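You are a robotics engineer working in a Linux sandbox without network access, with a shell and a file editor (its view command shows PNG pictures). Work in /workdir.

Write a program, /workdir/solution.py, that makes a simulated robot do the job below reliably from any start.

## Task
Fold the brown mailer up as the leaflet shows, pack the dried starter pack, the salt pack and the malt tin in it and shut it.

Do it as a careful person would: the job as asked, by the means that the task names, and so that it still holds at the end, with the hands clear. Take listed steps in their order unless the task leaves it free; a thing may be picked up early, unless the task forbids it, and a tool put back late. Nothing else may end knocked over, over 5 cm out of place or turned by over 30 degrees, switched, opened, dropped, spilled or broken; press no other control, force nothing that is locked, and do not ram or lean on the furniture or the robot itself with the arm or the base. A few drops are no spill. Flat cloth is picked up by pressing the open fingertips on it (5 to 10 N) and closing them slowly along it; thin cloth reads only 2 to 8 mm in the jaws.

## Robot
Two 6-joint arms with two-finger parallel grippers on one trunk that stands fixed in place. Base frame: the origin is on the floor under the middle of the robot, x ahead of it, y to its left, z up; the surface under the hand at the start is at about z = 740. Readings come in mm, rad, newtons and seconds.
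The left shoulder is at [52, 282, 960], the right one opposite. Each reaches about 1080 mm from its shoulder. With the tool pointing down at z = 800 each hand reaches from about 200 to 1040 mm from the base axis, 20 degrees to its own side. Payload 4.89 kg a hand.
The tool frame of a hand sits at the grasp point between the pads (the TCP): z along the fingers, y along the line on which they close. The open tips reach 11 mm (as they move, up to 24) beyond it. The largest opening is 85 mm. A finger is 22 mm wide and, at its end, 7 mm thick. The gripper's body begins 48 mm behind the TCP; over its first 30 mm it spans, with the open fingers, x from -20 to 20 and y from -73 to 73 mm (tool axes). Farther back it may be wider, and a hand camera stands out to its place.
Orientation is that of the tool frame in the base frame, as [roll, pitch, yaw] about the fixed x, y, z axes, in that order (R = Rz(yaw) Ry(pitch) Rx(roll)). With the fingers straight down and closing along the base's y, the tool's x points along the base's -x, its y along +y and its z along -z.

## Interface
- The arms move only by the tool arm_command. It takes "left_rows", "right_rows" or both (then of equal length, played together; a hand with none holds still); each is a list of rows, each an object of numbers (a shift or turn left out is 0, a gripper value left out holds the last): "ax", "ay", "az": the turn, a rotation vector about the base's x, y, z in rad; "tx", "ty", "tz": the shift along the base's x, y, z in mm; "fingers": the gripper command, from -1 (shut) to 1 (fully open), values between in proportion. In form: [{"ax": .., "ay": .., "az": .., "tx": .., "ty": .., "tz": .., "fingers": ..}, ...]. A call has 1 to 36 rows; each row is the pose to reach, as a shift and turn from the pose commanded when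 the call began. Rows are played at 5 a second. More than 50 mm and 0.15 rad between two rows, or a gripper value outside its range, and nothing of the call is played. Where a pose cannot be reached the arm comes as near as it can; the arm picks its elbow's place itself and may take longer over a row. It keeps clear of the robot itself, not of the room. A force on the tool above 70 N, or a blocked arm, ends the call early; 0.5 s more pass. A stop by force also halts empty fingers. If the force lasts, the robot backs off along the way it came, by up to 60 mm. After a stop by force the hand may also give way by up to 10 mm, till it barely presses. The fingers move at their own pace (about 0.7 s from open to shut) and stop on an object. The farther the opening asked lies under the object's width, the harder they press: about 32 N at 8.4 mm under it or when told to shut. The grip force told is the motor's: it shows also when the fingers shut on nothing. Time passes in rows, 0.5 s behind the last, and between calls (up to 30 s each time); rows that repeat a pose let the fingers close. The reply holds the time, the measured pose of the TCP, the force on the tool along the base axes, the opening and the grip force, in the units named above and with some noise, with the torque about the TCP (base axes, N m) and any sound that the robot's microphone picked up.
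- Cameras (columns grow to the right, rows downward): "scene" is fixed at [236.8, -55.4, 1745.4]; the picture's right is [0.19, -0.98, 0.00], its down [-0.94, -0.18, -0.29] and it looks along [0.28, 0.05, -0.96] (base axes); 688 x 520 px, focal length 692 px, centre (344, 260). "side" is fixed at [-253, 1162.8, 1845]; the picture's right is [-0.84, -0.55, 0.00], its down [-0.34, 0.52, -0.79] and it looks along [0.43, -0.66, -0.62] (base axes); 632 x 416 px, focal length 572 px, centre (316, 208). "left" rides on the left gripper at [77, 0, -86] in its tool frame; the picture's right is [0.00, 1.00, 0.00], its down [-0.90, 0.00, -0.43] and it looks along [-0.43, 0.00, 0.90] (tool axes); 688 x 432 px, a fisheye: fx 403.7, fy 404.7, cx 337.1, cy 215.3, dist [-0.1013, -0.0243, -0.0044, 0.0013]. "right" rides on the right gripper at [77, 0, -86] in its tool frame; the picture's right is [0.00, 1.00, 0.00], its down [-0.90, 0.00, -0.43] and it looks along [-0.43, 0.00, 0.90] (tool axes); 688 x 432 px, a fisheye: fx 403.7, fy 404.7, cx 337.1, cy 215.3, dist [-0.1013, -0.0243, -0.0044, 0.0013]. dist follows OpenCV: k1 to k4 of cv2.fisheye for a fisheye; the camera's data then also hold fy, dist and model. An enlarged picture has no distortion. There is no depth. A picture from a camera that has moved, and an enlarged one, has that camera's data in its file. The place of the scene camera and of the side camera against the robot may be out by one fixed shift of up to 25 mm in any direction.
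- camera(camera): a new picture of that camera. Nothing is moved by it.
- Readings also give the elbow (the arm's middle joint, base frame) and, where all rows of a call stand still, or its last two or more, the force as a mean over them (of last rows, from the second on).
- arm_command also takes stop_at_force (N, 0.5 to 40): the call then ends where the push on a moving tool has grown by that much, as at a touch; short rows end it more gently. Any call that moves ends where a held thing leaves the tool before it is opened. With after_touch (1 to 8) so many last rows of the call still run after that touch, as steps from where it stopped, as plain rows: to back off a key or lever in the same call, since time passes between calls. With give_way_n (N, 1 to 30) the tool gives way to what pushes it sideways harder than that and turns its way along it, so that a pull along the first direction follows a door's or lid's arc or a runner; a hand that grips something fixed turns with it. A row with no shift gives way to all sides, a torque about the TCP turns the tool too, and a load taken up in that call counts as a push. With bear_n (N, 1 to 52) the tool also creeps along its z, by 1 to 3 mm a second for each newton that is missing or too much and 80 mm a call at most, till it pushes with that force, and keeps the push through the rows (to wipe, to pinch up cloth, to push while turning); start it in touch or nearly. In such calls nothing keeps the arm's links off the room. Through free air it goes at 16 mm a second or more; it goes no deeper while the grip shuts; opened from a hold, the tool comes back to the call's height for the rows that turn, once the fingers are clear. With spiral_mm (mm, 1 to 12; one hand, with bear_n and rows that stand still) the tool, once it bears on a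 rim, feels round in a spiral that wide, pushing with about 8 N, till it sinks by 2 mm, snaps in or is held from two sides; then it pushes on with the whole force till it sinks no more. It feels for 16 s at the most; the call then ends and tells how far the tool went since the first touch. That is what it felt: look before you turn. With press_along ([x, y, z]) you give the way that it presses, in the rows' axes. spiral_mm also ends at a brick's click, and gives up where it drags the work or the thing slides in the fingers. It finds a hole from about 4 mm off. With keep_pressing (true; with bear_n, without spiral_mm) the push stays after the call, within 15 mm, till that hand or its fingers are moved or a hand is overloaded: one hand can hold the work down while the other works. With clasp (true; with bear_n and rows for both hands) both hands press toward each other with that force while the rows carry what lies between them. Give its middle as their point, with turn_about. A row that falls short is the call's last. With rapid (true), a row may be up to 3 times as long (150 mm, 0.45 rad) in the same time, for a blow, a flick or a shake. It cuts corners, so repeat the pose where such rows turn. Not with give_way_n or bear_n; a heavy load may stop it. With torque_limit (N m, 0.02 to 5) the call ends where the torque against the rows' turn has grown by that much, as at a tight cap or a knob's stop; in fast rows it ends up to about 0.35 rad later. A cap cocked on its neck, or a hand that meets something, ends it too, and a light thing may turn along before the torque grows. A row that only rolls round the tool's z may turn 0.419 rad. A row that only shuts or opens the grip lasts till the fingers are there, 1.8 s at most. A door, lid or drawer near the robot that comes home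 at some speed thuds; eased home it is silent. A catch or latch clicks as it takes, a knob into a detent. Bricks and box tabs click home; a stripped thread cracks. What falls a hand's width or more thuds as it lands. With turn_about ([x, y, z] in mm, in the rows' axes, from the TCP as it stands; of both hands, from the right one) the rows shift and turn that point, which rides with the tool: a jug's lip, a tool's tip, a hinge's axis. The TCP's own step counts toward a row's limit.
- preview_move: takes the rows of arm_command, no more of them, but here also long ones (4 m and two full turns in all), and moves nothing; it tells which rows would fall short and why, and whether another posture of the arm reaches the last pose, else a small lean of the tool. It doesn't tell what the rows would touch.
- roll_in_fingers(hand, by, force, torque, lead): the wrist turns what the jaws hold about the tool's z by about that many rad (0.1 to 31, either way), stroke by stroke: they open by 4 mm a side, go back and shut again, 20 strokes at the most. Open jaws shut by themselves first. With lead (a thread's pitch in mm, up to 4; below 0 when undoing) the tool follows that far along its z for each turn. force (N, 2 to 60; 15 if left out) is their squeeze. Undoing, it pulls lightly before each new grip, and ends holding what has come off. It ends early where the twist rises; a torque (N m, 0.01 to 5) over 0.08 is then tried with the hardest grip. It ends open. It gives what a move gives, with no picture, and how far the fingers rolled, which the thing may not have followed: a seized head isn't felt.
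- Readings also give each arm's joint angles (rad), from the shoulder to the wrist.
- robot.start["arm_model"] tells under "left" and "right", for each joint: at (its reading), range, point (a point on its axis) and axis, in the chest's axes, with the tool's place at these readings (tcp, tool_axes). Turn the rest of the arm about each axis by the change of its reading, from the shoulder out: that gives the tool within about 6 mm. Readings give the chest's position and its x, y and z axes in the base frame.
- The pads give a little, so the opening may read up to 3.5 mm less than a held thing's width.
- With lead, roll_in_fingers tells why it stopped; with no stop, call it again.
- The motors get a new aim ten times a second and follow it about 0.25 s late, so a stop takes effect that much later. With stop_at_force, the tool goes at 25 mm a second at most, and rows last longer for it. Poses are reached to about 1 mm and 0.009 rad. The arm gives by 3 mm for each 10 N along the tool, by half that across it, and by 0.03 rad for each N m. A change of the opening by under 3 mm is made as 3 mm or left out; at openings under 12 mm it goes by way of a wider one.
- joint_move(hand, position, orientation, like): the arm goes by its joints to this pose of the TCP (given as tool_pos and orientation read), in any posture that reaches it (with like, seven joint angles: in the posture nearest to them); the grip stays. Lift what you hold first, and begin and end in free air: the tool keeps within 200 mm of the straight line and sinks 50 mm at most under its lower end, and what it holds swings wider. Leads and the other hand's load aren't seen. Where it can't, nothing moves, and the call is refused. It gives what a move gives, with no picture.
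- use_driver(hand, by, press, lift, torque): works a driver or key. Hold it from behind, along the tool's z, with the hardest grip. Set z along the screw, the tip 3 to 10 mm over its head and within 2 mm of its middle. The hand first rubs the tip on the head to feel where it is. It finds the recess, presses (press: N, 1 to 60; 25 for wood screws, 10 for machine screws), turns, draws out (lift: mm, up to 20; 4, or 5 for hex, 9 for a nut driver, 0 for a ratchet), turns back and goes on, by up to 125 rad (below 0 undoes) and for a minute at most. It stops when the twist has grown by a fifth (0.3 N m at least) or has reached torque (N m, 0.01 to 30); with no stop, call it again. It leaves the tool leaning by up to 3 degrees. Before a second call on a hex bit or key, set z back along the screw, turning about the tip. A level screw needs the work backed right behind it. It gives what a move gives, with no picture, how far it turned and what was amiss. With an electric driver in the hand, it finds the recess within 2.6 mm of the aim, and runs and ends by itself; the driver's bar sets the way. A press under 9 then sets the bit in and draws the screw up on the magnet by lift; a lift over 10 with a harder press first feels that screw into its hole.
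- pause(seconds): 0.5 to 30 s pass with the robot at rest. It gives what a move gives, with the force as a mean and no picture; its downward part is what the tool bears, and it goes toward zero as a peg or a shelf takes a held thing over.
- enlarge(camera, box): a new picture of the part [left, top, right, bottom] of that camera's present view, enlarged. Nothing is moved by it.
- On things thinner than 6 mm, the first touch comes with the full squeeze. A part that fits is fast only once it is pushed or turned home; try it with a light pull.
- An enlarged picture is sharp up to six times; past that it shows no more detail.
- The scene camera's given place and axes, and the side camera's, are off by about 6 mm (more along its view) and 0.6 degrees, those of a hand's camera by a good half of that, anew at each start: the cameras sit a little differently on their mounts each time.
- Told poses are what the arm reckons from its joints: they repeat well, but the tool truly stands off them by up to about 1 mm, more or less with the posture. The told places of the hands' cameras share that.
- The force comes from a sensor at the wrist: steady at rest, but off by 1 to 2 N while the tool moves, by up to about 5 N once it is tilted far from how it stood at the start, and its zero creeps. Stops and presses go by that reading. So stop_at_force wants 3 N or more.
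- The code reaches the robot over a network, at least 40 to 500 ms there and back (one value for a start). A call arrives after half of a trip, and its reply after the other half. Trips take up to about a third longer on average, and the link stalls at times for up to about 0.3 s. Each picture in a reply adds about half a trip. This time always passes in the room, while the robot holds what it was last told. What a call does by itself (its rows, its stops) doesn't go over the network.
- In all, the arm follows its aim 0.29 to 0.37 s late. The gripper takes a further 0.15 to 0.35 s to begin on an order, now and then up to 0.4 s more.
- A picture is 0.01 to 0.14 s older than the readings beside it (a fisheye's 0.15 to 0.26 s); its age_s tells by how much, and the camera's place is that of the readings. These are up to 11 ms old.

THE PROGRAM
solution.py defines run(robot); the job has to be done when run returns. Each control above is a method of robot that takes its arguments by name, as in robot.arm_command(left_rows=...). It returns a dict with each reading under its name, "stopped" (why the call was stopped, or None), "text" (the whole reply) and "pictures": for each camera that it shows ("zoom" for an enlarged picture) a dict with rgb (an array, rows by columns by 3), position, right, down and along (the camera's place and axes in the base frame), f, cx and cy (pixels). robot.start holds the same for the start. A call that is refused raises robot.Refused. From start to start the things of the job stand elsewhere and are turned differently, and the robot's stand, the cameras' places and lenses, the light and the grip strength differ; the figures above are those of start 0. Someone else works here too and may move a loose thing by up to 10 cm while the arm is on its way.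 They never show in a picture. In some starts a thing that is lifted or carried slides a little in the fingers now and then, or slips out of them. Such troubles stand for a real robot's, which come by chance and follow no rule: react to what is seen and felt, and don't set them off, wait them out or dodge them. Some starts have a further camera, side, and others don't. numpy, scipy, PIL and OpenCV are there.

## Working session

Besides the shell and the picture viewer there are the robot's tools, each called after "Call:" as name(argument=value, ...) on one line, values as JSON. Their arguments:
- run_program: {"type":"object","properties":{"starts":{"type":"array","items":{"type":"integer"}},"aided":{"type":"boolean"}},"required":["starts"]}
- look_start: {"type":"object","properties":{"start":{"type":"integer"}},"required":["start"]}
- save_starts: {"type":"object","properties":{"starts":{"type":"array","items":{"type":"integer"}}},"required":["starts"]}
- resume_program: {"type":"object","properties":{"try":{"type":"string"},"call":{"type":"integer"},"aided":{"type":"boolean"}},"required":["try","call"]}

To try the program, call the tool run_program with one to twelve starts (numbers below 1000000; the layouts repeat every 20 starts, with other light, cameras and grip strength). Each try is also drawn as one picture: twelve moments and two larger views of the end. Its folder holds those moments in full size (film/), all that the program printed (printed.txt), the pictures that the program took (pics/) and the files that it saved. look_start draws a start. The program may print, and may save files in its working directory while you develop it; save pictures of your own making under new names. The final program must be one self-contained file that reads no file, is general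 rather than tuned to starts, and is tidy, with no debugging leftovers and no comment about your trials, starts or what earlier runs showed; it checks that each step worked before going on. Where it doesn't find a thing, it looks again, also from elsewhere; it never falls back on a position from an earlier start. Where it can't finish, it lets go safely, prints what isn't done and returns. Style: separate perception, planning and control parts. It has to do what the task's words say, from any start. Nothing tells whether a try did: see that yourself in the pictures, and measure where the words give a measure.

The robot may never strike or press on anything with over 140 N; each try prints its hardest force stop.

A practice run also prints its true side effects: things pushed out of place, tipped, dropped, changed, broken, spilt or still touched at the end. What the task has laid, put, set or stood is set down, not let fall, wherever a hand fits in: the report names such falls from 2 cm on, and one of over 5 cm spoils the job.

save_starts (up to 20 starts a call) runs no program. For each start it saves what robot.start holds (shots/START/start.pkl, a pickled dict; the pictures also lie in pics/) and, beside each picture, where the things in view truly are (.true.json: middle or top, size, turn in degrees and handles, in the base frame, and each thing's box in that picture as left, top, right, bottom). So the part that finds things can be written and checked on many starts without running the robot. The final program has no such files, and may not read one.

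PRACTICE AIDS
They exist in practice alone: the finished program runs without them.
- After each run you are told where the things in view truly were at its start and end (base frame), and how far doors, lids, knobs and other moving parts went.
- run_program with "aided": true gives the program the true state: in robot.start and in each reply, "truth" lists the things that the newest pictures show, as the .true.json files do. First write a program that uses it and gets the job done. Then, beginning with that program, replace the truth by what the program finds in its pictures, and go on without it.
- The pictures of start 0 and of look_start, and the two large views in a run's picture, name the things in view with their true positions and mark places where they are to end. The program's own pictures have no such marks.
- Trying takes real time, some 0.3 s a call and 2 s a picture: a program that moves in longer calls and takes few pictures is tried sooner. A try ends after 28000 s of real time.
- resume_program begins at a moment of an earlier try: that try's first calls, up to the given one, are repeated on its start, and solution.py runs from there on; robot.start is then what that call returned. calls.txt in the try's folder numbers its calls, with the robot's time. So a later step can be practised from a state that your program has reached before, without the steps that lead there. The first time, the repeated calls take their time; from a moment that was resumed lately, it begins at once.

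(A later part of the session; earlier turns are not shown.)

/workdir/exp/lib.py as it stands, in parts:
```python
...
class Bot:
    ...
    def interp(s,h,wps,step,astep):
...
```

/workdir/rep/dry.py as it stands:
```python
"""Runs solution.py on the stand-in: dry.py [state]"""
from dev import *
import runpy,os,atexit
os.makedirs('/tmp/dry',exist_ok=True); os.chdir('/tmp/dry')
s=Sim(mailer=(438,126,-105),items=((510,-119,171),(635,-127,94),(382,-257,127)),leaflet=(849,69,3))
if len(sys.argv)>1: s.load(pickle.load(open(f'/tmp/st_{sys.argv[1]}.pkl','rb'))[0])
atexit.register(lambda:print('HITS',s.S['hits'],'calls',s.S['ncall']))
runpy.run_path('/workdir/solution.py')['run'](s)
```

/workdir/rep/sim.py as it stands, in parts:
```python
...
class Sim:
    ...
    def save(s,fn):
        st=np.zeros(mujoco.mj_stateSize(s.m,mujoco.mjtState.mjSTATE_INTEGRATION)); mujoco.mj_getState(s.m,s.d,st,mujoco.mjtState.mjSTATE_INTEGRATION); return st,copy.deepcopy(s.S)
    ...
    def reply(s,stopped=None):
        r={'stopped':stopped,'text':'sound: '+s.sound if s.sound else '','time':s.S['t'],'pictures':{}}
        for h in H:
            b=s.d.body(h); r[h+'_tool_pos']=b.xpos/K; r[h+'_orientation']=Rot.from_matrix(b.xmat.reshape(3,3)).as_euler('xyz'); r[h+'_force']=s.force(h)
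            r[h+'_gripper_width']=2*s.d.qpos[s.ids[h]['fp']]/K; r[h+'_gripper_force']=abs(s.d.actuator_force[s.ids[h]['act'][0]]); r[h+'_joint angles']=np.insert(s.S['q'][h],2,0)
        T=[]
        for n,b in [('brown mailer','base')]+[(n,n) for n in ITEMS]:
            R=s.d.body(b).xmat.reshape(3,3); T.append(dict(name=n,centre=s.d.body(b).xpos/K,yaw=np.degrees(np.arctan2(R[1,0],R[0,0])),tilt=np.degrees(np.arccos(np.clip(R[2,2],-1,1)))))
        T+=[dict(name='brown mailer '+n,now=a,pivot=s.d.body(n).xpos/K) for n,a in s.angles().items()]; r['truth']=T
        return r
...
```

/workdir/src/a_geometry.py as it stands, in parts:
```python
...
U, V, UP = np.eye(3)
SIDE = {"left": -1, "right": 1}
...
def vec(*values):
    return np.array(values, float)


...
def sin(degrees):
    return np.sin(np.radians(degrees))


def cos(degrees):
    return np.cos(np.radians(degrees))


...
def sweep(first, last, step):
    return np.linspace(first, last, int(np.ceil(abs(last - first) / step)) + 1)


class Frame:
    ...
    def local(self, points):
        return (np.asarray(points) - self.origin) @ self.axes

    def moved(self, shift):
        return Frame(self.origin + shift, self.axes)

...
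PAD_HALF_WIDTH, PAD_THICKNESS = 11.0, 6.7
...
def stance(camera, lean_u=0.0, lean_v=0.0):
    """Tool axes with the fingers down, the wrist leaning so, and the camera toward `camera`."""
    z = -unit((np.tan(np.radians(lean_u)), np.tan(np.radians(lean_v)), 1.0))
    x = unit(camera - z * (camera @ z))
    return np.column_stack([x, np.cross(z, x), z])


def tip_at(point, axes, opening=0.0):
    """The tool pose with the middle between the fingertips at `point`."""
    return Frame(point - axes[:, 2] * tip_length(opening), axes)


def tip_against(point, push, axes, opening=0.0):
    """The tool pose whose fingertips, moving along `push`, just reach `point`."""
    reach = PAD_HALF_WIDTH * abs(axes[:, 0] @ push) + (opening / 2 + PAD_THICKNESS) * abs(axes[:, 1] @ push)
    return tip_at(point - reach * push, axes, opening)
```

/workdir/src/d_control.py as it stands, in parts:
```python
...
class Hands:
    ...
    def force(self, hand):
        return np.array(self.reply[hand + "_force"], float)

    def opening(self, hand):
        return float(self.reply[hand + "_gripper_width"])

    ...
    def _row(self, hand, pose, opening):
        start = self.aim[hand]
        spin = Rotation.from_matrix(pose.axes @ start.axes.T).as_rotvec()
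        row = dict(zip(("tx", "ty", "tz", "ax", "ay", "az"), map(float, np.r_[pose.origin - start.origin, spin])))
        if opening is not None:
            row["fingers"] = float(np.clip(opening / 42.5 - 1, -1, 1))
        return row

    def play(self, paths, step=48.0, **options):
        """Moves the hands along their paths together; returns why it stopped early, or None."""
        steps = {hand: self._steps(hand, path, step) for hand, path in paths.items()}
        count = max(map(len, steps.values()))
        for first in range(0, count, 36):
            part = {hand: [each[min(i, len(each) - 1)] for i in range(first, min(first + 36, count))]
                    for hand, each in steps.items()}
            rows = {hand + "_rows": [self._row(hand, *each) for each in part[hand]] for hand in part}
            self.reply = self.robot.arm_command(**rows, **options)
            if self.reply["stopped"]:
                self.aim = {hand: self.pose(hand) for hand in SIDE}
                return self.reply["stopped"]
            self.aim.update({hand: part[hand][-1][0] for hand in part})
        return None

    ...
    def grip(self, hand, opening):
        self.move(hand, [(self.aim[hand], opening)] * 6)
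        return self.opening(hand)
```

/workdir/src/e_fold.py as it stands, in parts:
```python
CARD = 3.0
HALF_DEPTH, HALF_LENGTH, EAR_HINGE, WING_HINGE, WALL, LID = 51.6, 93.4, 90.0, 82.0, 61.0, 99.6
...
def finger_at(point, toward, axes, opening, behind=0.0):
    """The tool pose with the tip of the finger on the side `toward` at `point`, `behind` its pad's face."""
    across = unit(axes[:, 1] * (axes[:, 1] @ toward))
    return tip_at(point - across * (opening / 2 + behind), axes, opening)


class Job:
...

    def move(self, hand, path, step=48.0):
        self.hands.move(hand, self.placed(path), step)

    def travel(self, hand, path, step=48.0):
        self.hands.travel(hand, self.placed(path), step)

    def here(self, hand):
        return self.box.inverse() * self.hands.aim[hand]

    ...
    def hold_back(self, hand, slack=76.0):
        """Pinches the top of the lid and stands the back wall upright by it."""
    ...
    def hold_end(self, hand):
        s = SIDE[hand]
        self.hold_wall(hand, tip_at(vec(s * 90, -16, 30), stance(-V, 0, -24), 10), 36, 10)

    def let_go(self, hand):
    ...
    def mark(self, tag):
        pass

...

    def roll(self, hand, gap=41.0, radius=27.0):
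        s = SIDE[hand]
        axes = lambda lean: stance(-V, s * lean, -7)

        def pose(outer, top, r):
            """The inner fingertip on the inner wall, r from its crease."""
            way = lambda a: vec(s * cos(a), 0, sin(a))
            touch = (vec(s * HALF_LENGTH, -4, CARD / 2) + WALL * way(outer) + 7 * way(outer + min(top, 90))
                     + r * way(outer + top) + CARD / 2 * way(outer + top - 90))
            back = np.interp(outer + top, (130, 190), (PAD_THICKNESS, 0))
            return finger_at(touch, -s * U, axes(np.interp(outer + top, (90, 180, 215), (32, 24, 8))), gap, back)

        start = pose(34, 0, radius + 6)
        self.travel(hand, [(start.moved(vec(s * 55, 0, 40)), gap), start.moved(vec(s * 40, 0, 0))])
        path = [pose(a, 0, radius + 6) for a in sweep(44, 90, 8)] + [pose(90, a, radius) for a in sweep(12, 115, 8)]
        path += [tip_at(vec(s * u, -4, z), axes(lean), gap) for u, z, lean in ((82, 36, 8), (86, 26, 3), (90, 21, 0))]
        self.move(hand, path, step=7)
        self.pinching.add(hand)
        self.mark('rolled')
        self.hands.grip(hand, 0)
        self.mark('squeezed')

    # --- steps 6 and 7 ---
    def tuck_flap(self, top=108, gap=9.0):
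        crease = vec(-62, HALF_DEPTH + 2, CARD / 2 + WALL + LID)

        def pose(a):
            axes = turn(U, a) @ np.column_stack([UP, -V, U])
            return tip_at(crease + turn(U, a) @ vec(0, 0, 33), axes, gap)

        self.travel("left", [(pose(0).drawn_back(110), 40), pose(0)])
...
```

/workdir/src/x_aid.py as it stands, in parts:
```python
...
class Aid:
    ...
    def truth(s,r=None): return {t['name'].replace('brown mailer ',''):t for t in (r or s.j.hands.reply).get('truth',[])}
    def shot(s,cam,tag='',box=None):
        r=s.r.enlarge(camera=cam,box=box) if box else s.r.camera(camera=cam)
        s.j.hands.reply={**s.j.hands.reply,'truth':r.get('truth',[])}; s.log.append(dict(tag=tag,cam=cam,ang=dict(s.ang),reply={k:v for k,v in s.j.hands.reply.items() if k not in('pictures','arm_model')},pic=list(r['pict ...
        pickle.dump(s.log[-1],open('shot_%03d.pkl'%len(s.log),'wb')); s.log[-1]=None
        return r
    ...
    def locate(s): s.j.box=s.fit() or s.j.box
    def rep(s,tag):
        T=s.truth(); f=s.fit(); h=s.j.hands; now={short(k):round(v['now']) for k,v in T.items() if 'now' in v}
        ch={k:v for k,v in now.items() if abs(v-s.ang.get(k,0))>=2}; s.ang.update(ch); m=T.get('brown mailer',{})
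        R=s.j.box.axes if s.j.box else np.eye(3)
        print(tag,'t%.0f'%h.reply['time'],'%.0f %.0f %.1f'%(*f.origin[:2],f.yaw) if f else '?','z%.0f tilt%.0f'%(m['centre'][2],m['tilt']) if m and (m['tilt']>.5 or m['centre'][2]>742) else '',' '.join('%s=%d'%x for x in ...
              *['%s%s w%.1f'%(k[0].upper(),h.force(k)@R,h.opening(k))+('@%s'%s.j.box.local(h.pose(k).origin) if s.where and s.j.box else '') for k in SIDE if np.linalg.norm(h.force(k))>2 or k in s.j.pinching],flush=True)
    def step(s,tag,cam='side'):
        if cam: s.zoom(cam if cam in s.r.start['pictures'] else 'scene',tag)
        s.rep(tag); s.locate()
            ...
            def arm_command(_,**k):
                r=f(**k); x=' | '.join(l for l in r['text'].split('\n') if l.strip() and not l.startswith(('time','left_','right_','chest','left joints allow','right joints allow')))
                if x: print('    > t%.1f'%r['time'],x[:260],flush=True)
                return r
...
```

```bash
cd /workdir; ls runs/018_start15/pics runs/018_start15/film | tr '\n' ' '; python3 -c "
from PIL import Image
im=Image.open('runs/018_start15/film.png'); print(im.size); im.crop((0,600,1280,1000)).save('view/a.png')"
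```

```text
runs/018_start15/film: 00_289s.png 01_289s.png 02_304s.png 03_304s.png 04_307s.png 05_307s.png 06_325s.png 07_325s.png 08_346s.png 09_346s.png 10_354s.png 11_354s.png  runs/018_start15/pics: 133_zoom.json 133_zoom.png 134_left.json 134_left.png 143_scene.json 143_scene.png 144_zoom.json 144_zoom.png 145_right.json 145_right.png 151_zoom.json 151_zoom.png 161_zoom.json 161_zoom.png (1280, 1000)
```

View /workdir/view/a.png

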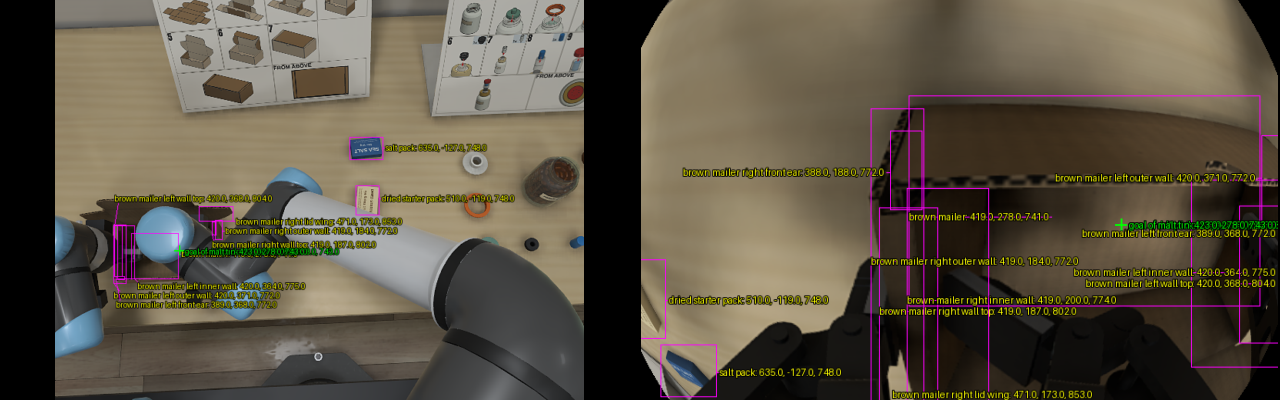

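```bash
cd /workdir; python3 - <<'E'
p='src/e_fold.py'; s=open(p).read()
i=s.index("    def roll("); k=s.index('    # --- steps 6 and 7')
s=s[:i]+'''    def roll(self, hand, gap=52.0, radius=37.0):
        s = SIDE[hand]
        axes = lambda lean: stance(-V, s * lean, -10)

        def pose(outer, top):
            """The inner fingertip on the inner wall; it keeps its place there, as sliding would curl the finger."""
            way = lambda a: vec(s * cos(a), 0, sin(a))
            touch = (vec(s * HALF_LENGTH, -4, CARD / 2) + WALL * way(outer) + 7 * way(outer + min(top, 90))
                     + radius * way(outer + top) + CARD / 2 * way(outer + top - 90))
            back = np.interp(outer + top, (130, 190), (PAD_THICKNESS, 0))
            return finger_at(touch, -s * U, axes(np.interp(outer + top, (90, 180, 244), (32, 22, 0))), gap, back)

        start = pose(34, 0)
        self.travel(hand, [(start.moved(vec(s * 55, 0, 40)), gap), start.moved(vec(s * 40, 0, 0))])
        path = [pose(a, 0) for a in sweep(44, 90, 8)] + [pose(90, a) for a in sweep(10, 154, 8)]
        self.move(hand, path, step=9)
        self.pinching.add(hand)
        self.mark('rolled')
        self.move(hand, [(path[-1].moved(U * (s * 90 - path[-1].origin[0])), 0)] * 7)
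        self.mark('squeezed')

'''+s[k:]
open(p,'w').write(s)
E
cat > exp/e6.py <<'E'
def seat(j,a,h):
    s=SIDE[h]; up=j.here(h)
    j.hands.grip(h,26); a.rep('loose')
    on=tip_against(vec(s*89,0,66),-UP,stance(-V,0,-12))
    j.move(h,[up.moved(UP*50),on.moved(UP*14),(on.moved(UP*12),0)]+[on.moved(UP*12)]*3); a.rep('out')
    for z in (-2,-5,-8,-11):
        j.move(h,[on.moved(UP*z)]*2,step=6); a.rep('press')
    j.move(h,[on.moved(UP*12)]); a.rep('off')
def trial(robot,j,a,v):
    a.shot('left'); a.locate(); a.rep('start'); j.pinching={'left'}; a.where=True
    j.let_go('left'); j.hold_back('left'); a.step('held'); a.shot('right')
    j.roll('right'); a.shot('right'); seat(j,a,'right'); a.shot('right'); j.pinching.remove('right')
    j.hold_end('right'); j.let_go('left'); a.step('swap'); j.roll('left'); a.shot('left'); seat(j,a,'left'); a.shot('left'); a.shot('right')
E
./mk exp/e6.py; ./r rep/dry.py rside 2>&1 | cut -c1-200
```

```text
start t234 428 276 -90.9  fw=88 bw=76 lid=5 lbe=85 lfe=85 low=46 rbe=85 rfe=85 row=46
held t246 424 276 -90.8  fw=81 bw=87 lid=8 L[-0.   0.3  5.1] w2.8@[-49.2  42.4 179.2]
  rolled t257 424 276 -90.9  fw=84 rbe=89 rfe=89 row=88 rwt=79 riw=75 L[0.1 0.2 2.6] w2.8@[-49.1  46.1 178.4] R[-1.9  0.   1.4] w52.2@[94.4 -7.6 50.7]
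    > t259.2 sound: a click
  squeezed t259 422 276 -90.9 z744 tilt3 bw=89 row=90 riw=103 L[-1.5  0.2  2.2] w2.8@[-49.4  46.1 178.3] R[ 1.5 -0.2 -1.8] w9.1@[90.3 -7.6 49.8]
loose t261 422 276 -90.8  fw=86 bw=86 rwt=85 riw=95 L[0.5 0.  1.9] w2.8@[-49.   46.1 178.2] R[-0. -0.  0.] w26.0@[90.  -7.6 50.3]
out t263 422 276 -90.8   L[ 0.2 -0.1  1.6] w2.8@[-49.1  46.1 178.1] R[-0. -0.  0.] w-0.0@[ 89.  -5. 104.]
press t265 422 276 -90.8  riw=93 L[ 0.2 -0.1  1.5] w2.8@[-49.1  46.1 178.1] R[-0.1  0.   1.5] w-0.0@[89.  -5.1 90.4]
press t266 422 276 -90.8  rwt=90 riw=89 L[ 0.4 -0.3  1.5] w2.8@[-49.1  46.  178.1] R[-0.3  0.5  9.7] w-0.0@[88.9 -5.1 89.9]
press t267 422 276 -90.9  rwt=92 L[ 0.6 -0.5  1.5] w2.8@[-49.   46.  178.1] R[-0.4  0.9 19. ] w-0.0@[88.9 -5.3 89.6]
press t268 422 276 -90.9  lid=6 riw=86 L[ 0.8 -0.7  1.4] w2.8@[-49.   46.  178.1] R[-0.6  1.1 28.3] w-0.0@[88.9 -5.4 89.4]
off t269 422 276 -90.9  rwt=88 riw=92 L[ 0.  -0.3  1.2] w2.8@[-49.1  46.  178. ] R[-0. -0.  0.] w-0.0@[ 89.  -5. 104.]
swap t278 423 276 -90.9   R[ 0.1 -0.2  3.6] w9.2@[ 90.  -25.7  50.5]
  rolled t289 424 277 -90.9  lbe=89 lfe=89 low=89 lwt=91 liw=62 rwt=86 riw=94 L[ 2.2 -0.4  1.1] w52.2@[-94.4  -7.7  50.6] R[-2.2  0.5  0.1] w9.2@[ 90.1 -23.9  49.5]
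    > t290.8 sound: a click
  squeezed t291 424 276 -90.9 z744 tilt1 lwt=89 liw=92 L[-0.  -0.2 -2.2] w9.2@[-90.   -7.6  49.6] R[-0.   0.2  1.6] w9.2@[ 90.6 -24.   49.9]
loose t293 423 276 -90.8  liw=90 L[-0. -0.  0.] w26.0@[-90.   -7.6  50.3] R[-0.  -0.1 -0. ] w9.1@[ 90.6 -24.   49.5]
out t295 424 276 -90.9   L[-0.  0.  0.] w-0.0@[-89.  -5. 104.] R[ 0.   0.1 -0.1] w9.2@[ 90.6 -24.   49.5]
press t296 424 276 -90.8   L[-0.1  0.   0.4] w-0.0@[-89.   -5.   90.1] R[ 0.2 -0.  -0.1] w9.2@[ 90.6 -24.   49.4]
press t297 424 276 -90.8  lwt=91 liw=88 L[-0.1  0.6  9.5] w-0.0@[-89.   -5.1  89.8] R[-0.1 -0.2 -0.2] w9.1@[ 90.6 -24.   49.4]
press t299 424 276 -90.8  lwt=93 L[ 0.2  0.8 18.7] w-0.0@[-89.   -5.3  89.5] R[-0.1 -0.2 -0.2] w9.2@[ 90.6 -24.   49.4]
press t300 424 276 -90.8  liw=85 L[ 0.4  1.  28. ] w-0.0@[-88.9  -5.4  89.3] R[-0.1 -0.3 -0.2] w9.1@[ 90.5 -24.   49.4]
off t301 424 276 -90.8  lwt=91 liw=88 L[-0.  0.  0.] w-0.0@[-89.  -5. 104.] R[-0.  -0.  -0.1] w9.1@[ 90.6 -24.   49.4]
HITS {} calls 109
```

Call:
resume_program(try="016_start15", call=103, aided=true)

```text
start 15: the program ran to its end; ended at 379 s after 45 calls; force stops 0; side effects: parcel right front ear is still touched; parcel right inner is still touched; parcel left inner is still touched; picture: runs/019_start15/film.png
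truly, at the start (base frame, mm): brown mailer middle [438.0, 126.0, 741.0], turned -105.0 degrees; dried starter pack middle [510.0, -119.0, 748.0], turned 171.0 degrees; brown mailer inside top [442.0, 125.0, 743.0], turned -105.0 degrees; salt pack middle [635.0, -127.0, 748.0], turned 94.0 degrees; malt tin middle [382.0, -257.0, 748.0], turned 127.0 degrees; lid disc middle [590.0, -360.0, 750.0], turned -90.0 degrees; raisin jar middle [525.0, -490.0, 799.0], turned -90.0 degrees; jar seal middle [495.0, -350.0, 745.0], turned -90.0 degrees; stoneware weight middle [405.0, -360.0, 752.0], turned -90.0 degrees; leaflet middle [804.0, -490.0, 873.0], turned -90.0 degrees; brown mailer left lid wing middle [622.0, 183.0, 741.0], turned to 0.0 degrees (shut 90.0, open 0.0); bored bung middle [405.0, -445.0, 749.0], turned -90.0 degrees; brown mailer lid middle [595.0, 83.0, 741.0], turned to -0.0 degrees (shut 90.0, open 0.0); brown mailer left back ear middle [546.0, 213.0, 741.0], turned to 0.0 degrees (shut 90.0, open 0.0); brown mailer back wall middle [517.0, 104.0, 741.0], turned to -0.0 degrees (shut 90.0, open 0.0); brown mailer tuck flap middle [669.0, 62.0, 741.0], turned to -0.0 degrees (shut 90.0, open 0.0)
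truly, at the end (base frame, mm): brown mailer middle [429.0, 280.0, 742.0], turned -92.0 degrees; dried starter pack middle [510.0, -119.0, 748.0], turned 171.0 degrees; brown mailer inside top [433.0, 280.0, 744.0], turned -92.0 degrees; salt pack middle [635.0, -127.0, 748.0], turned 94.0 degrees; malt tin middle [382.0, -257.0, 748.0], turned 127.0 degrees; brown mailer right front ear middle [395.0, 192.0, 772.0], turned to 91.2 degrees (shut 90.0, open 0.0); brown mailer left inner wall middle [433.0, 385.0, 808.0], turned to 62.0 degrees (shut 90.0, open 0.0); brown mailer right inner wall middle [425.0, 158.0, 760.0], turned to 53.9 degrees (shut 90.0, open 0.0); brown mailer left wall top middle [434.0, 412.0, 794.0], turned to 44.9 degrees (shut 90.0, open 0.0); brown mailer right outer wall middle [425.0, 157.0, 744.0], turned to 5.4 degrees (shut 90.0, open 0.0); brown mailer right back ear middle [459.0, 190.0, 773.0], turned to 91.1 degrees (shut 90.0, open 0.0); brown mailer left front ear middle [401.0, 372.0, 774.0], turned to 88.4 degrees (shut 90.0, open 0.0); brown mailer left lid wing middle [498.0, 381.0, 853.0], turned to 0.1 degrees (shut 90.0, open 0.0); brown mailer left back ear middle [465.0, 370.0, 775.0], turned to 87.5 degrees (shut 90.0, open 0.0); brown mailer left outer wall middle [433.0, 393.0, 767.0], turned to 49.7 degrees (shut 90.0, open 0.0); brown mailer right wall top middle [424.0, 128.0, 750.0], turned to 108.2 degrees (shut 90.0, open 0.0)
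truly, parts that move: brown mailer left lid wing turns from 90 (shut) to 0 (open) degrees: 0 at the start, 0 to 0.1 on the way, 0.1 at the end; brown mailer lid turns from 90 (shut) to 0 (open) degrees: -0 at the start, -0 to 5.6 on the way, 1.3 at the end; brown mailer left back ear turns from 90 (shut) to 0 (open) degrees: 0 at the start, 0 to 89.5 on the way, 87.5 at the end; brown mailer back wall turns from 90 (shut) to 0 (open) degrees: -0 at the start, -0 to 92.7 on the way, 81.2 at the end; brown mailer tuck flap turns from 90 (shut) to 0 (open) degrees: -0 at the start, -3.6 to 1.3 on the way, -1.1 at the end; brown mailer left front ear turns from 90 (shut) to 0 (open) degrees: 88.2 at the start, 88.2 to 89.5 on the way, 88.4 at the end; brown mailer front wall turns from 90 (shut) to 0 (open) degrees: 88 at the start, 84.5 to 88 on the way, 85 at the end; brown mailer left outer wall turns from 90 (shut) to 0 (open) degrees: 44.2 at the start, 44.2 to 89.9 on the way, 49.7 at the end
ld t307 418 280 -91.0  lid=3 bw=91 L[0.3 0.  8.4] w2.8@[-49.3  41.8 179.9]
  rolled t321 417 282 -91.1  rwt=98 row=90 riw=56 rbe=90 fw=86 L[-1.5 -0.3  7.2] w3.1@[-49.9  43.6 179.4] R[-2.5  0.3  2. ] w52.1@[94.9 -8.2 51.5]
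  squeezed t323 417 278 -90.7  rwt=89 riw=75 L[ 5.6 -0.7  8.7] w3.1@[-47.8  43.3 179.5] R[-4.6  1.   5.6] w18.8@[88.1 -7.4 53.7]
loose t327 417 281 -91.2  rwt=72 riw=90 row=88 L[-3.1 -0.5  7.3] w2.8@[-49.7  43.8 179.3] R[-1.4 -0.9  0.8] w26.3@[87.9 -7.8 54.9]
out t330 417 281 -90.9  riw=54 rwt=54 rbe=88 row=51 bw=89 L[ 1.2 -1.   7.5] w2.8@[-49.3  43.6 179.5] R[-0.5 -0.4 -0.2] w0.0@[ 89.2  -5.1 104.6]
press t331 417 281 -91.1  riw=60 rwt=59 row=48 L[ 1.2 -0.7  7.7] w2.8@[-49.3  43.6 179.4] R[-0.3 -0.1  0.4] w0.0@[89.1 -5.3 91. ]
press t333 417 281 -91.1   L[ 1.2 -0.8  6.6] w2.8@[-49.3  43.6 179.4] R[-0.1 -0.4  4.1] w0.0@[88.9 -5.3 89.8]
press t334 417 281 -91.1  rfe=91 L[ 0.4 -0.9  7.6] w2.8@[-49.4  43.5 179.4] R[-0.6 -1.3  8.8] w0.0@[88.1 -5.3 89.1]
press t336 417 281 -91.1   L[ 0.9 -0.9  6.9] w2.8@[-49.4  43.5 179.4] R[-0.5 -1.7 13.7] w0.0@[87.8 -5.3 88.9]
off t337 417 281 -91.1  riw=54 rwt=54 rfe=89 L[ 0.3 -0.7  7. ] w2.8@[-49.4  43.7 179.4] R[-0.1 -0.1 -0.3] w0.0@[ 89.1  -5.5 104. ]
swap t350 427 281 -90.9  row=4 rbe=90 rwt=109 bw=81 lid=1 R[ 2.2 -2.4 11.9] w3.1@[ 89.1 -25.6  53.8]
  rolled t362 429 279 -92.1  lwt=82 rfe=91 low=89 liw=72 lbe=89 row=6 L[ 1.2 -1.3  1.7] w52.4@[-94.2  -8.3  50.3] R[-1.9 -0.8 10.8] w2.8@[ 90.  -34.8  53.7]
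  squeezed t364 430 280 -92.1  lwt=70 liw=110 lfe=90 L[ 0.1 -1.4  3.3] w9.5@[-89.9  -8.4  51. ] R[-4.2  0.6 10.6] w2.8@[ 89.3 -34.4  53.8]
loose t368 429 280 -92.1  lwt=68 liw=98 L[ 0.6 -0.3  1.3] w26.3@[-89.8  -8.8  50.2] R[-2.8  0.4 10.5] w2.8@[ 89.6 -34.4  53.7]
out t370 429 281 -91.9 z742 tilt1 liw=62 lwt=44 lfe=88 low=51 L[ 0.1 -0.4  0.6] w0.0@[-88.7  -5.5 103.9] R[-1.8 -0.5 11.5] w2.8@[ 89.6 -34.3  53.7]
press t372 429 281 -91.9  liw=69 lwt=49 L[ 0.5 -1.1  5.6] w0.0@[-88.5  -6.   90.7] R[-3.2  0.2 10.2] w2.8@[ 89.3 -34.3  53.7]
press t373 429 280 -91.9   L[ 0.5 -1.9 11.1] w0.0@[-88.4  -6.   90.3] R[-3.3  0.  10.8] w2.8@[ 89.3 -34.3  53.7]
press t375 429 280 -92.1   L[ 0.8 -3.8 20.1] w0.0@[-88.7  -5.8  90.1] R[-3.5  0.4 10.6] w2.8@[ 89.4 -34.3  53.7]
press t376 429 280 -92.1  liw=71 L[ 1.4 -5.1 25.8] w0.0@[-88.7  -5.8  89.8] R[-3.8  0.7 10.4] w2.8@[ 89.4 -34.3  53.7]
off t378 429 280 -92.1 z742 tilt1 liw=62 lwt=45 L[-0.4 -0.5  0.1] w0.0@[-88.7  -6.3 103.3] R[-1.8  0.2 10.5] w2.8@[ 89.7 -34.2  53.6]
```

```bash
cd /workdir; sed -i 's/def roll(self, hand, gap=52.0, radius=37.0)/def roll(self, hand, gap=67.0, radius=49.0)/' src/e_fold.py
python3 - <<'E'
p='/workdir/src/e_fold.py'; s=open(p).read()
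s=s.replace("self.move(hand, [(path[-1].moved(U * (s * 90 - path[-1].origin[0])), 0)] * 7)","self.move(hand, [(tip_at(vec(s * 90, -4, 15), axes(0), 10), 0)] * 8)")
s=s.replace("self.move(hand, path, step=9)","self.move(hand, path, step=11)")
open(p,'w').write(s)
E
cat > exp/e6.py <<'E'
def seat(j,a,h):
    s=SIDE[h]; up=j.here(h); H=j.hands
    def show(t):
        T=a.truth(); print('   ',t,[T.get(h+' '+k,{}).get('now') for k in('outer wall','wall top','inner wall')],H.opening(h),H.reply[h+'_gripper_force'],H.force(h)@j.box.axes,'z%.1f'%j.box.local(H.pose(h).origin)[2])
    show('sq')
    if H.opening(h)>11.5: H.grip(h,26); show('loose'); H.grip(h,0); show('again')
    for g in (11.5,10.7,10.0):
        j.move(h,[(up,g)]*8); show(g)
        j.move(h,[up.moved(-UP*5)]*2,step=2); show('down')
        j.move(h,[(up.moved(-UP*5),15)]*3+[up]); show('15')
        if a.truth()[h+' wall top']['now']>80: break
    j.move(h,[(up,0)]*6); show('tight')
    for z in (5,9,13):
        j.move(h,[up.moved(-UP*z)]*2,step=3); show('push')
    j.move(h,[(up.moved(-UP*2),30)]*6); show('open')
    j.move(h,[(up,0)]*6)
def trial(robot,j,a,v):
    a.shot('left'); a.locate(); a.rep('start'); j.pinching={'left'}
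    j.let_go('left'); j.hold_back('left'); a.step('held'); a.shot('right')
    j.roll('right'); a.shot('right'); seat(j,a,'right'); a.shot('right')
    j.let_go('left'); a.step('swap'); j.roll('left'); a.shot('left'); seat(j,a,'left'); a.shot('left')
E
./mk exp/e6.py; ./r rep/dry.py rside 2>&1 | cut -c1-200 | grep -v '^    [a-z1]'
```

```text
start t234 428 276 -90.9  fw=88 bw=76 lid=5 lbe=85 lfe=85 low=46 rbe=85 rfe=85 row=46
held t246 424 276 -90.8  fw=81 bw=87 lid=8 L[-0.   0.3  5.1] w2.8
  rolled t257 424 276 -90.9  fw=84 rbe=89 rfe=89 row=88 rwt=77 riw=77 L[-0.   0.2  2.6] w2.8 R[-1.5  0.   1.1] w67.2
  squeezed t259 423 276 -90.8 z745 tilt4 bw=90 lbe=87 row=90 rwt=66 riw=114 L[-1.2  0.4  1.8] w2.8 R[ 1.3 -0.4 -1.7] w8.6
swap t289 423 276 -90.8 z745 tilt3 bw=86 lid=6 lbe=85 rwt=58 riw=122 R[ 0.   0.  -0.5] w8.4
  rolled t300 423 277 -90.9 z744 tilt3 lbe=89 lfe=89 low=88 lwt=80 liw=76 rwt=61 riw=120 L[ 1.9 -0.  -0. ] w67.2 R[-1.9  0.  -0.5] w8.2
    > t302.3 sound: a click
  squeezed t302 422 276 -90.9 z747 tilt5 liw=101 L[-1.4 -0.2 -1.8] w8.8 R[1.4 0.2 1.3] w8.4
HITS {} calls 116
```

Call:
resume_program(try="016_start15", call=103, aided=true)

```text
start 15: the program ran to its end; ended at 327 s after 18 calls; force stops 0; side effects: parcel lid is still touched; parcel flap is still touched; parcel right inner is still touched; picture: runs/020_start15/film.png
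truly, at the start (base frame, mm): brown mailer middle [438.0, 126.0, 741.0], turned -105.0 degrees; dried starter pack middle [510.0, -119.0, 748.0], turned 171.0 degrees; brown mailer inside top [442.0, 125.0, 743.0], turned -105.0 degrees; salt pack middle [635.0, -127.0, 748.0], turned 94.0 degrees; malt tin middle [382.0, -257.0, 748.0], turned 127.0 degrees; lid disc middle [590.0, -360.0, 750.0], turned -90.0 degrees; raisin jar middle [525.0, -490.0, 799.0], turned -90.0 degrees; jar seal middle [495.0, -350.0, 745.0], turned -90.0 degrees; stoneware weight middle [405.0, -360.0, 752.0], turned -90.0 degrees; leaflet middle [804.0, -490.0, 873.0], turned -90.0 degrees; brown mailer left lid wing middle [622.0, 183.0, 741.0], turned to 0.0 degrees (shut 90.0, open 0.0); bored bung middle [405.0, -445.0, 749.0], turned -90.0 degrees; brown mailer lid middle [595.0, 83.0, 741.0], turned to -0.0 degrees (shut 90.0, open 0.0); brown mailer left back ear middle [546.0, 213.0, 741.0], turned to 0.0 degrees (shut 90.0, open 0.0); brown mailer back wall middle [517.0, 104.0, 741.0], turned to -0.0 degrees (shut 90.0, open 0.0); brown mailer tuck flap middle [669.0, 62.0, 741.0], turned to -0.0 degrees (shut 90.0, open 0.0)
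truly, at the end (base frame, mm): brown mailer middle [421.0, 286.0, 743.0], turned -92.0 degrees; dried starter pack middle [510.0, -119.0, 748.0], turned 171.0 degrees; brown mailer inside top [425.0, 285.0, 744.0], turned -92.0 degrees; salt pack middle [635.0, -127.0, 748.0], turned 94.0 degrees; malt tin middle [382.0, -257.0, 748.0], turned 127.0 degrees; brown mailer right front ear middle [387.0, 199.0, 772.0], turned to 96.7 degrees (shut 90.0, open 0.0); brown mailer right inner wall middle [417.0, 166.0, 752.0], turned to 6.8 degrees (shut 90.0, open 0.0); brown mailer right back ear middle [447.0, 198.0, 770.0], turned to 99.1 degrees (shut 90.0, open 0.0); brown mailer right outer wall middle [417.0, 162.0, 742.0], turned to 0.8 degrees (shut 90.0, open 0.0); brown mailer tuck flap middle [461.0, 282.0, 930.0], turned to -0.1 degrees (shut 90.0, open 0.0); brown mailer right wall top middle [417.0, 135.0, 743.0], turned to 157.7 degrees (shut 90.0, open 0.0); brown mailer lid middle [467.0, 283.0, 853.0], turned to 3.1 degrees (shut 90.0, open 0.0); brown mailer left lid wing middle [470.0, 387.0, 855.0], turned to 0.1 degrees (shut 90.0, open 0.0); brown mailer right lid wing middle [464.0, 179.0, 852.0], turned to -0.8 degrees (shut 90.0, open 0.0); brown mailer front wall middle [367.0, 287.0, 773.0], turned to 85.0 degrees (shut 90.0, open 0.0); brown mailer back wall middle [472.0, 284.0, 773.0], turned to 91.4 degrees (shut 90.0, open 0.0)
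truly, parts that move: brown mailer left lid wing turns from 90 (shut) to 0 (open) degrees: 0 at the start, 0 to 0.1 on the way, 0.1 at the end; brown mailer lid turns from 90 (shut) to 0 (open) degrees: -0 at the start, -0 to 6.8 on the way, 3.1 at the end; brown mailer left back ear turns from 90 (shut) to 0 (open) degrees: 0 at the start, 0 to 87.3 on the way, 87.3 at the end; brown mailer back wall turns from 90 (shut) to 0 (open) degrees: -0 at the start, -0 to 92.1 on the way, 91.4 at the end; brown mailer tuck flap turns from 90 (shut) to 0 (open) degrees: -0 at the start, -2.4 to 1.3 on the way, -0.1 at the end; brown mailer left front ear turns from 90 (shut) to 0 (open) degrees: 88.2 at the start, 88.2 to 88.2 on the way, 88.2 at the end; brown mailer front wall turns from 90 (shut) to 0 (open) degrees: 88 at the start, 85 to 88 on the way, 85 at the end; brown mailer left outer wall turns from 90 (shut) to 0 (open) degrees: 44.2 at the start, 44.2 to 44.2 on the way, 44.2 at the end
start t289 420 280 -90.8  lfe=88 fw=88 low=44 lbe=87 bw=72 rfe=89 L[-0.5 -0.9  6.6] w2.8
held t307 418 280 -91.0  lid=3 bw=91 L[0.3 0.  8.4] w2.8
  rolled t321 421 295 -93.3 z745 tilt2 row=22 riw=5 rwt=86 rbe=88 fw=85 L[-16.5  -0.3  18.1] w3.6 R[13.2 -1.7  7.1] w69.7
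  squeezed t324 428 302 -96.8 z747 tilt4 riw=-8 row=24 rwt=105 rfe=81 rbe=86 tf=-2 lid=6 L[-20.1   2.3  21.5] w5.3 R[30.  -5.1 13.1] w56.3
    sq [23.9, 104.7, -7.9] 56.3 29.5 [30.  -5.1 13.1] z42.0
    > t326.1 stopped in row 1 (right hand): the held thing left the tool; the commanded pose is now the measured one
TROUBLE the right hand was stopped: stopped in row 1 (right hand): the held thing left the tool; the commanded pose is now the measured one
trouble t326 421 286 -91.8 z743 tilt1 rfe=97 riw=7 rbe=99 row=1 tf=0 rwt=158 lid=3 L[-3.   0.4  0.7] w3.1 R[ 2.3 -0.7  1.9] w26.9
```

```bash
cd /workdir; sed -i 's/def roll(self, hand, gap=67.0, radius=49.0)/def roll(self, hand, gap=52.0, radius=37.0)/' src/e_fold.py
python3 - <<'E'
p='/workdir/src/e_fold.py'; s=open(p).read()
s=s.replace("self.move(hand, [(tip_at(vec(s * 90, -4, 15), axes(0), 10), 0)] * 8)","self.move(hand, [(tip_at(vec(s * 90, -4, 24), axes(0), 10), 0)] * 12)")
s=s.replace("self.move(hand, path, step=11)","self.move(hand, path, step=9)")
open(p,'w').write(s)
p='/workdir/src/d_control.py'; s=open(p).read()
i=s.index("        count = max(map(len, steps.values()))"); k=s.index("    def move(self")
s=s[:i]+'''        first, count = 0, max(map(len, steps.values()))
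        while first < count:
            part = {hand: [each[min(i, len(each) - 1)] for i in range(first, min(first + 36, count))]
                    for hand, each in steps.items()}
            rows = {hand + "_rows": [self._row(hand, *each) for each in part[hand]] for hand in part}
            self.reply = self.robot.arm_command(**rows, **options)
            stopped = self.reply["stopped"]
            if not stopped:
                self.aim.update({hand: part[hand][-1][0] for hand in part})
                first += 36
                continue
            self.aim = {hand: self.pose(hand) for hand in SIDE}
            if "left the tool" not in stopped:
                return stopped
            first += int(re.search(r"row (\\d+)", stopped).group(1)) - 1
            rest = {hand: each[min(first, len(each) - 1):] for hand, each in steps.items()}
            return self.play(rest, step, **options)
        return None

'''+s[k:]
open(p,'w').write(s)
p='/workdir/src/a_geometry.py'; s=open(p).read()
s="import re\n\n"+s
open(p,'w').write(s)
E
./mk exp/e6.py; ./r rep/dry.py rside 2>&1 | cut -c1-200 | tail -2
```

```text
    open [np.float64(89.37476147265406), np.float64(90.55149811638282), np.float64(88.95554027535694)] 30.000000000000004 0.0 [ 0. -0.  0.] z46.1
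HITS {} calls 110
```

Call:
resume_program(try="016_start15", call=103, aided=true)

```text
start 15: the program ran to its end; ended at 411 s after 55 calls; force stops 0; side effects: parcel right side is still touched; parcel right inner is still touched; parcel left side is still touched; parcel left inner is still touched; picture: runs/021_start15/film.png
truly, at the start (base frame, mm): brown mailer middle [438.0, 126.0, 741.0], turned -105.0 degrees; dried starter pack middle [510.0, -119.0, 748.0], turned 171.0 degrees; brown mailer inside top [442.0, 125.0, 743.0], turned -105.0 degrees; salt pack middle [635.0, -127.0, 748.0], turned 94.0 degrees; malt tin middle [382.0, -257.0, 748.0], turned 127.0 degrees; lid disc middle [590.0, -360.0, 750.0], turned -90.0 degrees; raisin jar middle [525.0, -490.0, 799.0], turned -90.0 degrees; jar seal middle [495.0, -350.0, 745.0], turned -90.0 degrees; stoneware weight middle [405.0, -360.0, 752.0], turned -90.0 degrees; leaflet middle [804.0, -490.0, 873.0], turned -90.0 degrees; brown mailer left lid wing middle [622.0, 183.0, 741.0], turned to 0.0 degrees (shut 90.0, open 0.0); bored bung middle [405.0, -445.0, 749.0], turned -90.0 degrees; brown mailer lid middle [595.0, 83.0, 741.0], turned to -0.0 degrees (shut 90.0, open 0.0); brown mailer left back ear middle [546.0, 213.0, 741.0], turned to 0.0 degrees (shut 90.0, open 0.0); brown mailer back wall middle [517.0, 104.0, 741.0], turned to -0.0 degrees (shut 90.0, open 0.0); brown mailer tuck flap middle [669.0, 62.0, 741.0], turned to -0.0 degrees (shut 90.0, open 0.0)
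truly, at the end (base frame, mm): brown mailer middle [417.0, 280.0, 742.0], turned -91.0 degrees; dried starter pack middle [510.0, -119.0, 748.0], turned 171.0 degrees; brown mailer inside top [421.0, 280.0, 743.0], turned -91.0 degrees; salt pack middle [635.0, -127.0, 748.0], turned 94.0 degrees; malt tin middle [382.0, -257.0, 748.0], turned 127.0 degrees; brown mailer left inner wall middle [418.0, 367.0, 774.0], turned to 99.5 degrees (shut 90.0, open 0.0); brown mailer right wall top middle [416.0, 190.0, 803.0], turned to 81.6 degrees (shut 90.0, open 0.0); brown mailer left wall top middle [418.0, 370.0, 803.0], turned to 80.9 degrees (shut 90.0, open 0.0); brown mailer left outer wall middle [419.0, 373.0, 772.0], turned to 90.1 degrees (shut 90.0, open 0.0); brown mailer right inner wall middle [416.0, 193.0, 774.0], turned to 98.8 degrees (shut 90.0, open 0.0); brown mailer right outer wall middle [416.0, 187.0, 772.0], turned to 89.7 degrees (shut 90.0, open 0.0); brown mailer left front ear middle [389.0, 371.0, 771.0], turned to 89.6 degrees (shut 90.0, open 0.0); brown mailer right front ear middle [387.0, 190.0, 771.0], turned to 89.5 degrees (shut 90.0, open 0.0); brown mailer left back ear middle [447.0, 370.0, 771.0], turned to 89.6 degrees (shut 90.0, open 0.0); brown mailer right back ear middle [445.0, 190.0, 771.0], turned to 89.5 degrees (shut 90.0, open 0.0); brown mailer right lid wing middle [467.0, 175.0, 852.0], turned to -0.6 degrees (shut 90.0, open 0.0)
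truly, parts that move: brown mailer left lid wing turns from 90 (shut) to 0 (open) degrees: 0 at the start, 0 to 0.1 on the way, 0.1 at the end; brown mailer lid turns from 90 (shut) to 0 (open) degrees: -0 at the start, -0 to 3.7 on the way, 1.3 at the end; brown mailer left back ear turns from 90 (shut) to 0 (open) degrees: 0 at the start, 0 to 89.8 on the way, 89.6 at the end; brown mailer back wall turns from 90 (shut) to 0 (open) degrees: -0 at the start, -0 to 90.7 on the way, 90 at the end; brown mailer tuck flap turns from 90 (shut) to 0 (open) degrees: -0 at the start, -0 to 1.3 on the way, 1 at the end; brown mailer left front ear turns from 90 (shut) to 0 (open) degrees: 88.2 at the start, 88.2 to 89.8 on the way, 89.6 at the end; brown mailer front wall turns from 90 (shut) to 0 (open) degrees: 88 at the start, 85.3 to 88.5 on the way, 88.5 at the end; brown mailer left outer wall turns from 90 (shut) to 0 (open) degrees: 44.2 at the start, 44.2 to 90.3 on the way, 90.1 at the end
start t289 420 280 -90.8  lfe=88 fw=88 low=44 lbe=87 bw=72 rfe=89 L[-0.5 -0.9  6.6] w2.8
held t307 418 280 -91.0  lid=3 bw=91 L[0.3 0.  8.4] w2.8
  rolled t321 417 282 -91.2  rwt=98 row=90 riw=55 rbe=89 fw=86 L[-1.5 -0.1  8. ] w2.8 R[-2.4  0.3  2.1] w52.4
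  squeezed t324 417 279 -90.7  rwt=89 riw=76 L[ 5.6 -0.7  8.4] w3.1 R[-5.6  1.   6.4] w19.3
    sq [88.9, 88.4, 76.3] 19.3 31.3 [-5.6  1.   6.4] z52.0
    loose [89.8, 69.6, 109.0] 26.3 0.0 [ 0.  -0.9  0.4] z52.9
    again [89.9, 70.6, 109.5] 9.5 32.1 [2.  0.  0.3] z52.8
    11.5 [89.7, 75.3, 103.8] 11.5 0.6 [ 0.4 -1.3  0.2] z53.0
    down [89.7, 79.6, 100.7] 11.5 0.5 [-1.4 -0.7  1.2] z43.4
    15 [89.6, 79.6, 99.6] 14.3 0.0 [-0.3 -0.3 -0.3] z49.2
    10.7 [89.7, 79.8, 100.5] 10.9 0.5 [-1.9 -0.   0. ] z49.1
    > t341.8 heard: click
    down [89.6, 81.3, 98.6] 10.9 0.3 [-2.  -0.9  1.1] z44.0
    15 [89.6, 81.2, 98.1] 14.8 0.0 [-0.3 -1.2 -0.3] z48.2
    tight [89.7, 81.4, 99.0] 9.5 31.9 [-1.7 -0.3  0.1] z48.2
    push [89.7, 81.4, 99.0] 9.5 32.1 [ 1.2 -1.8  8.9] z48.2
    push [89.8, 81.4, 99.0] 9.5 31.7 [ 3.3 -2.7 17.2] z48.1
    push [89.7, 81.5, 98.9] 9.5 32.3 [ 3.1 -3.7 25. ] z48.1
    open [89.6, 81.4, 97.9] 30.5 0.1 [-0.5 -0.7  0.3] z46.6
swap t361 417 280 -90.8  rwt=82 riw=99 fw=88 lid=1 R[-0.3 -0.6  0. ] w9.5
  rolled t374 417 281 -90.7  lwt=99 low=90 liw=52 lfe=90 lbe=90 L[ 1.6 -0.7  1.4] w52.4 R[-2.7 -0.7  0.6] w9.5
  squeezed t377 418 280 -90.9  lwt=70 liw=110 L[-0.1 -1.8  9.9] w9.2 R[0.9 0.6 0.7] w9.5
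    sq [90.2, 69.7, 110.4] 9.2 31.5 [-0.1 -1.8  9.9] z50.5
    11.5 [89.9, 69.6, 109.0] 11.2 0.1 [ 0.   0.  -0.1] z50.5
    down [89.9, 69.5, 109.0] 11.2 0.2 [ 0.2 -0.4  0.9] z42.5
    15 [89.9, 69.6, 108.9] 15.1 0.1 [-0.6  0.2 -0.6] z47.9
    10.7 [89.8, 69.6, 108.6] 11.2 0.0 [-0.5  0.1 -0.7] z47.9
    down [89.8, 69.6, 108.5] 11.2 0.0 [ 0.6 -0.6  0.1] z42.6
    15 [89.8, 69.7, 108.3] 15.1 0.0 [-0.1 -0.7 -0.2] z47.1
    10.0 [89.8, 69.6, 108.3] 10.9 1.4 [ 0.4 -0.5 -0.5] z48.1
    down [89.8, 69.6, 108.3] 10.9 2.2 [-0.6 -0.7  2.5] z43.4
    15 [89.8, 69.7, 108.1] 14.8 0.0 [ 0.2 -0.6  0. ] z47.5
    tight [90.2, 69.5, 110.6] 9.2 31.5 [-1.5 -1.1  0.9] z47.4
    push [90.2, 69.6, 110.4] 9.2 32.2 [-0.  -5.  17.6] z47.2
    push [90.3, 70.3, 109.8] 9.2 32.0 [ 0.4 -5.  22.9] z47.1
    push [90.2, 79.6, 100.8] 9.2 31.5 [ 0.2 -5.8 32.3] z46.3
    > t407.6 heard: click
    open [89.6, 80.5, 98.8] 30.5 0.0 [ 0.4 -0.5 -0.4] z45.5
```

```bash
cd /workdir; cut -c1-150 $(ls -d runs/* | tail -1)/printed.txt | head -24
```

```text
start t289 420 280 -90.8  lfe=88 fw=88 low=44 lbe=87 bw=72 rfe=89 L[-0.5 -0.9  6.6] w2.8
held t307 418 280 -91.0  lid=3 bw=91 L[0.3 0.  8.4] w2.8
  rolled t321 417 282 -91.2  rwt=98 row=90 riw=55 rbe=89 fw=86 L[-1.5 -0.1  8. ] w2.8 R[-2.4  0.3  2.1] w52.4
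  squeezed t324 417 279 -90.7  rwt=89 riw=76 L[ 5.6 -0.7  8.4] w3.1 R[-5.6  1.   6.4] w19.3
    sq [88.9, 88.4, 76.3] 19.3 31.3 [-5.6  1.   6.4] z52.0
    loose [89.8, 69.6, 109.0] 26.3 0.0 [ 0.  -0.9  0.4] z52.9
    again [89.9, 70.6, 109.5] 9.5 32.1 [2.  0.  0.3] z52.8
    11.5 [89.7, 75.3, 103.8] 11.5 0.6 [ 0.4 -1.3  0.2] z53.0
    down [89.7, 79.6, 100.7] 11.5 0.5 [-1.4 -0.7  1.2] z43.4
    15 [89.6, 79.6, 99.6] 14.3 0.0 [-0.3 -0.3 -0.3] z49.2
    10.7 [89.7, 79.8, 100.5] 10.9 0.5 [-1.9 -0.   0. ] z49.1
    > t341.8 heard: click
    down [89.6, 81.3, 98.6] 10.9 0.3 [-2.  -0.9  1.1] z44.0
    15 [89.6, 81.2, 98.1] 14.8 0.0 [-0.3 -1.2 -0.3] z48.2
    tight [89.7, 81.4, 99.0] 9.5 31.9 [-1.7 -0.3  0.1] z48.2
    push [89.7, 81.4, 99.0] 9.5 32.1 [ 1.2 -1.8  8.9] z48.2
    push [89.8, 81.4, 99.0] 9.5 31.7 [ 3.3 -2.7 17.2] z48.1
    push [89.7, 81.5, 98.9] 9.5 32.3 [ 3.1 -3.7 25. ] z48.1
    open [89.6, 81.4, 97.9] 30.5 0.1 [-0.5 -0.7  0.3] z46.6
swap t361 417 280 -90.8  rwt=82 riw=99 fw=88 lid=1 R[-0.3 -0.6  0. ] w9.5
  rolled t374 417 281 -90.7  lwt=99 low=90 liw=52 lfe=90 lbe=90 L[ 1.6 -0.7  1.4] w52.4 R[-2.7 -0.7  0.6] w9.5
  squeezed t377 418 280 -90.9  lwt=70 liw=110 L[-0.1 -1.8  9.9] w9.2 R[0.9 0.6 0.7] w9.5
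    sq [90.2, 69.7, 110.4] 9.2 31.5 [-0.1 -1.8  9.9] z50.5
    11.5 [89.9, 69.6, 109.0] 11.2 0.1 [ 0.   0.  -0.1] z50.5
```

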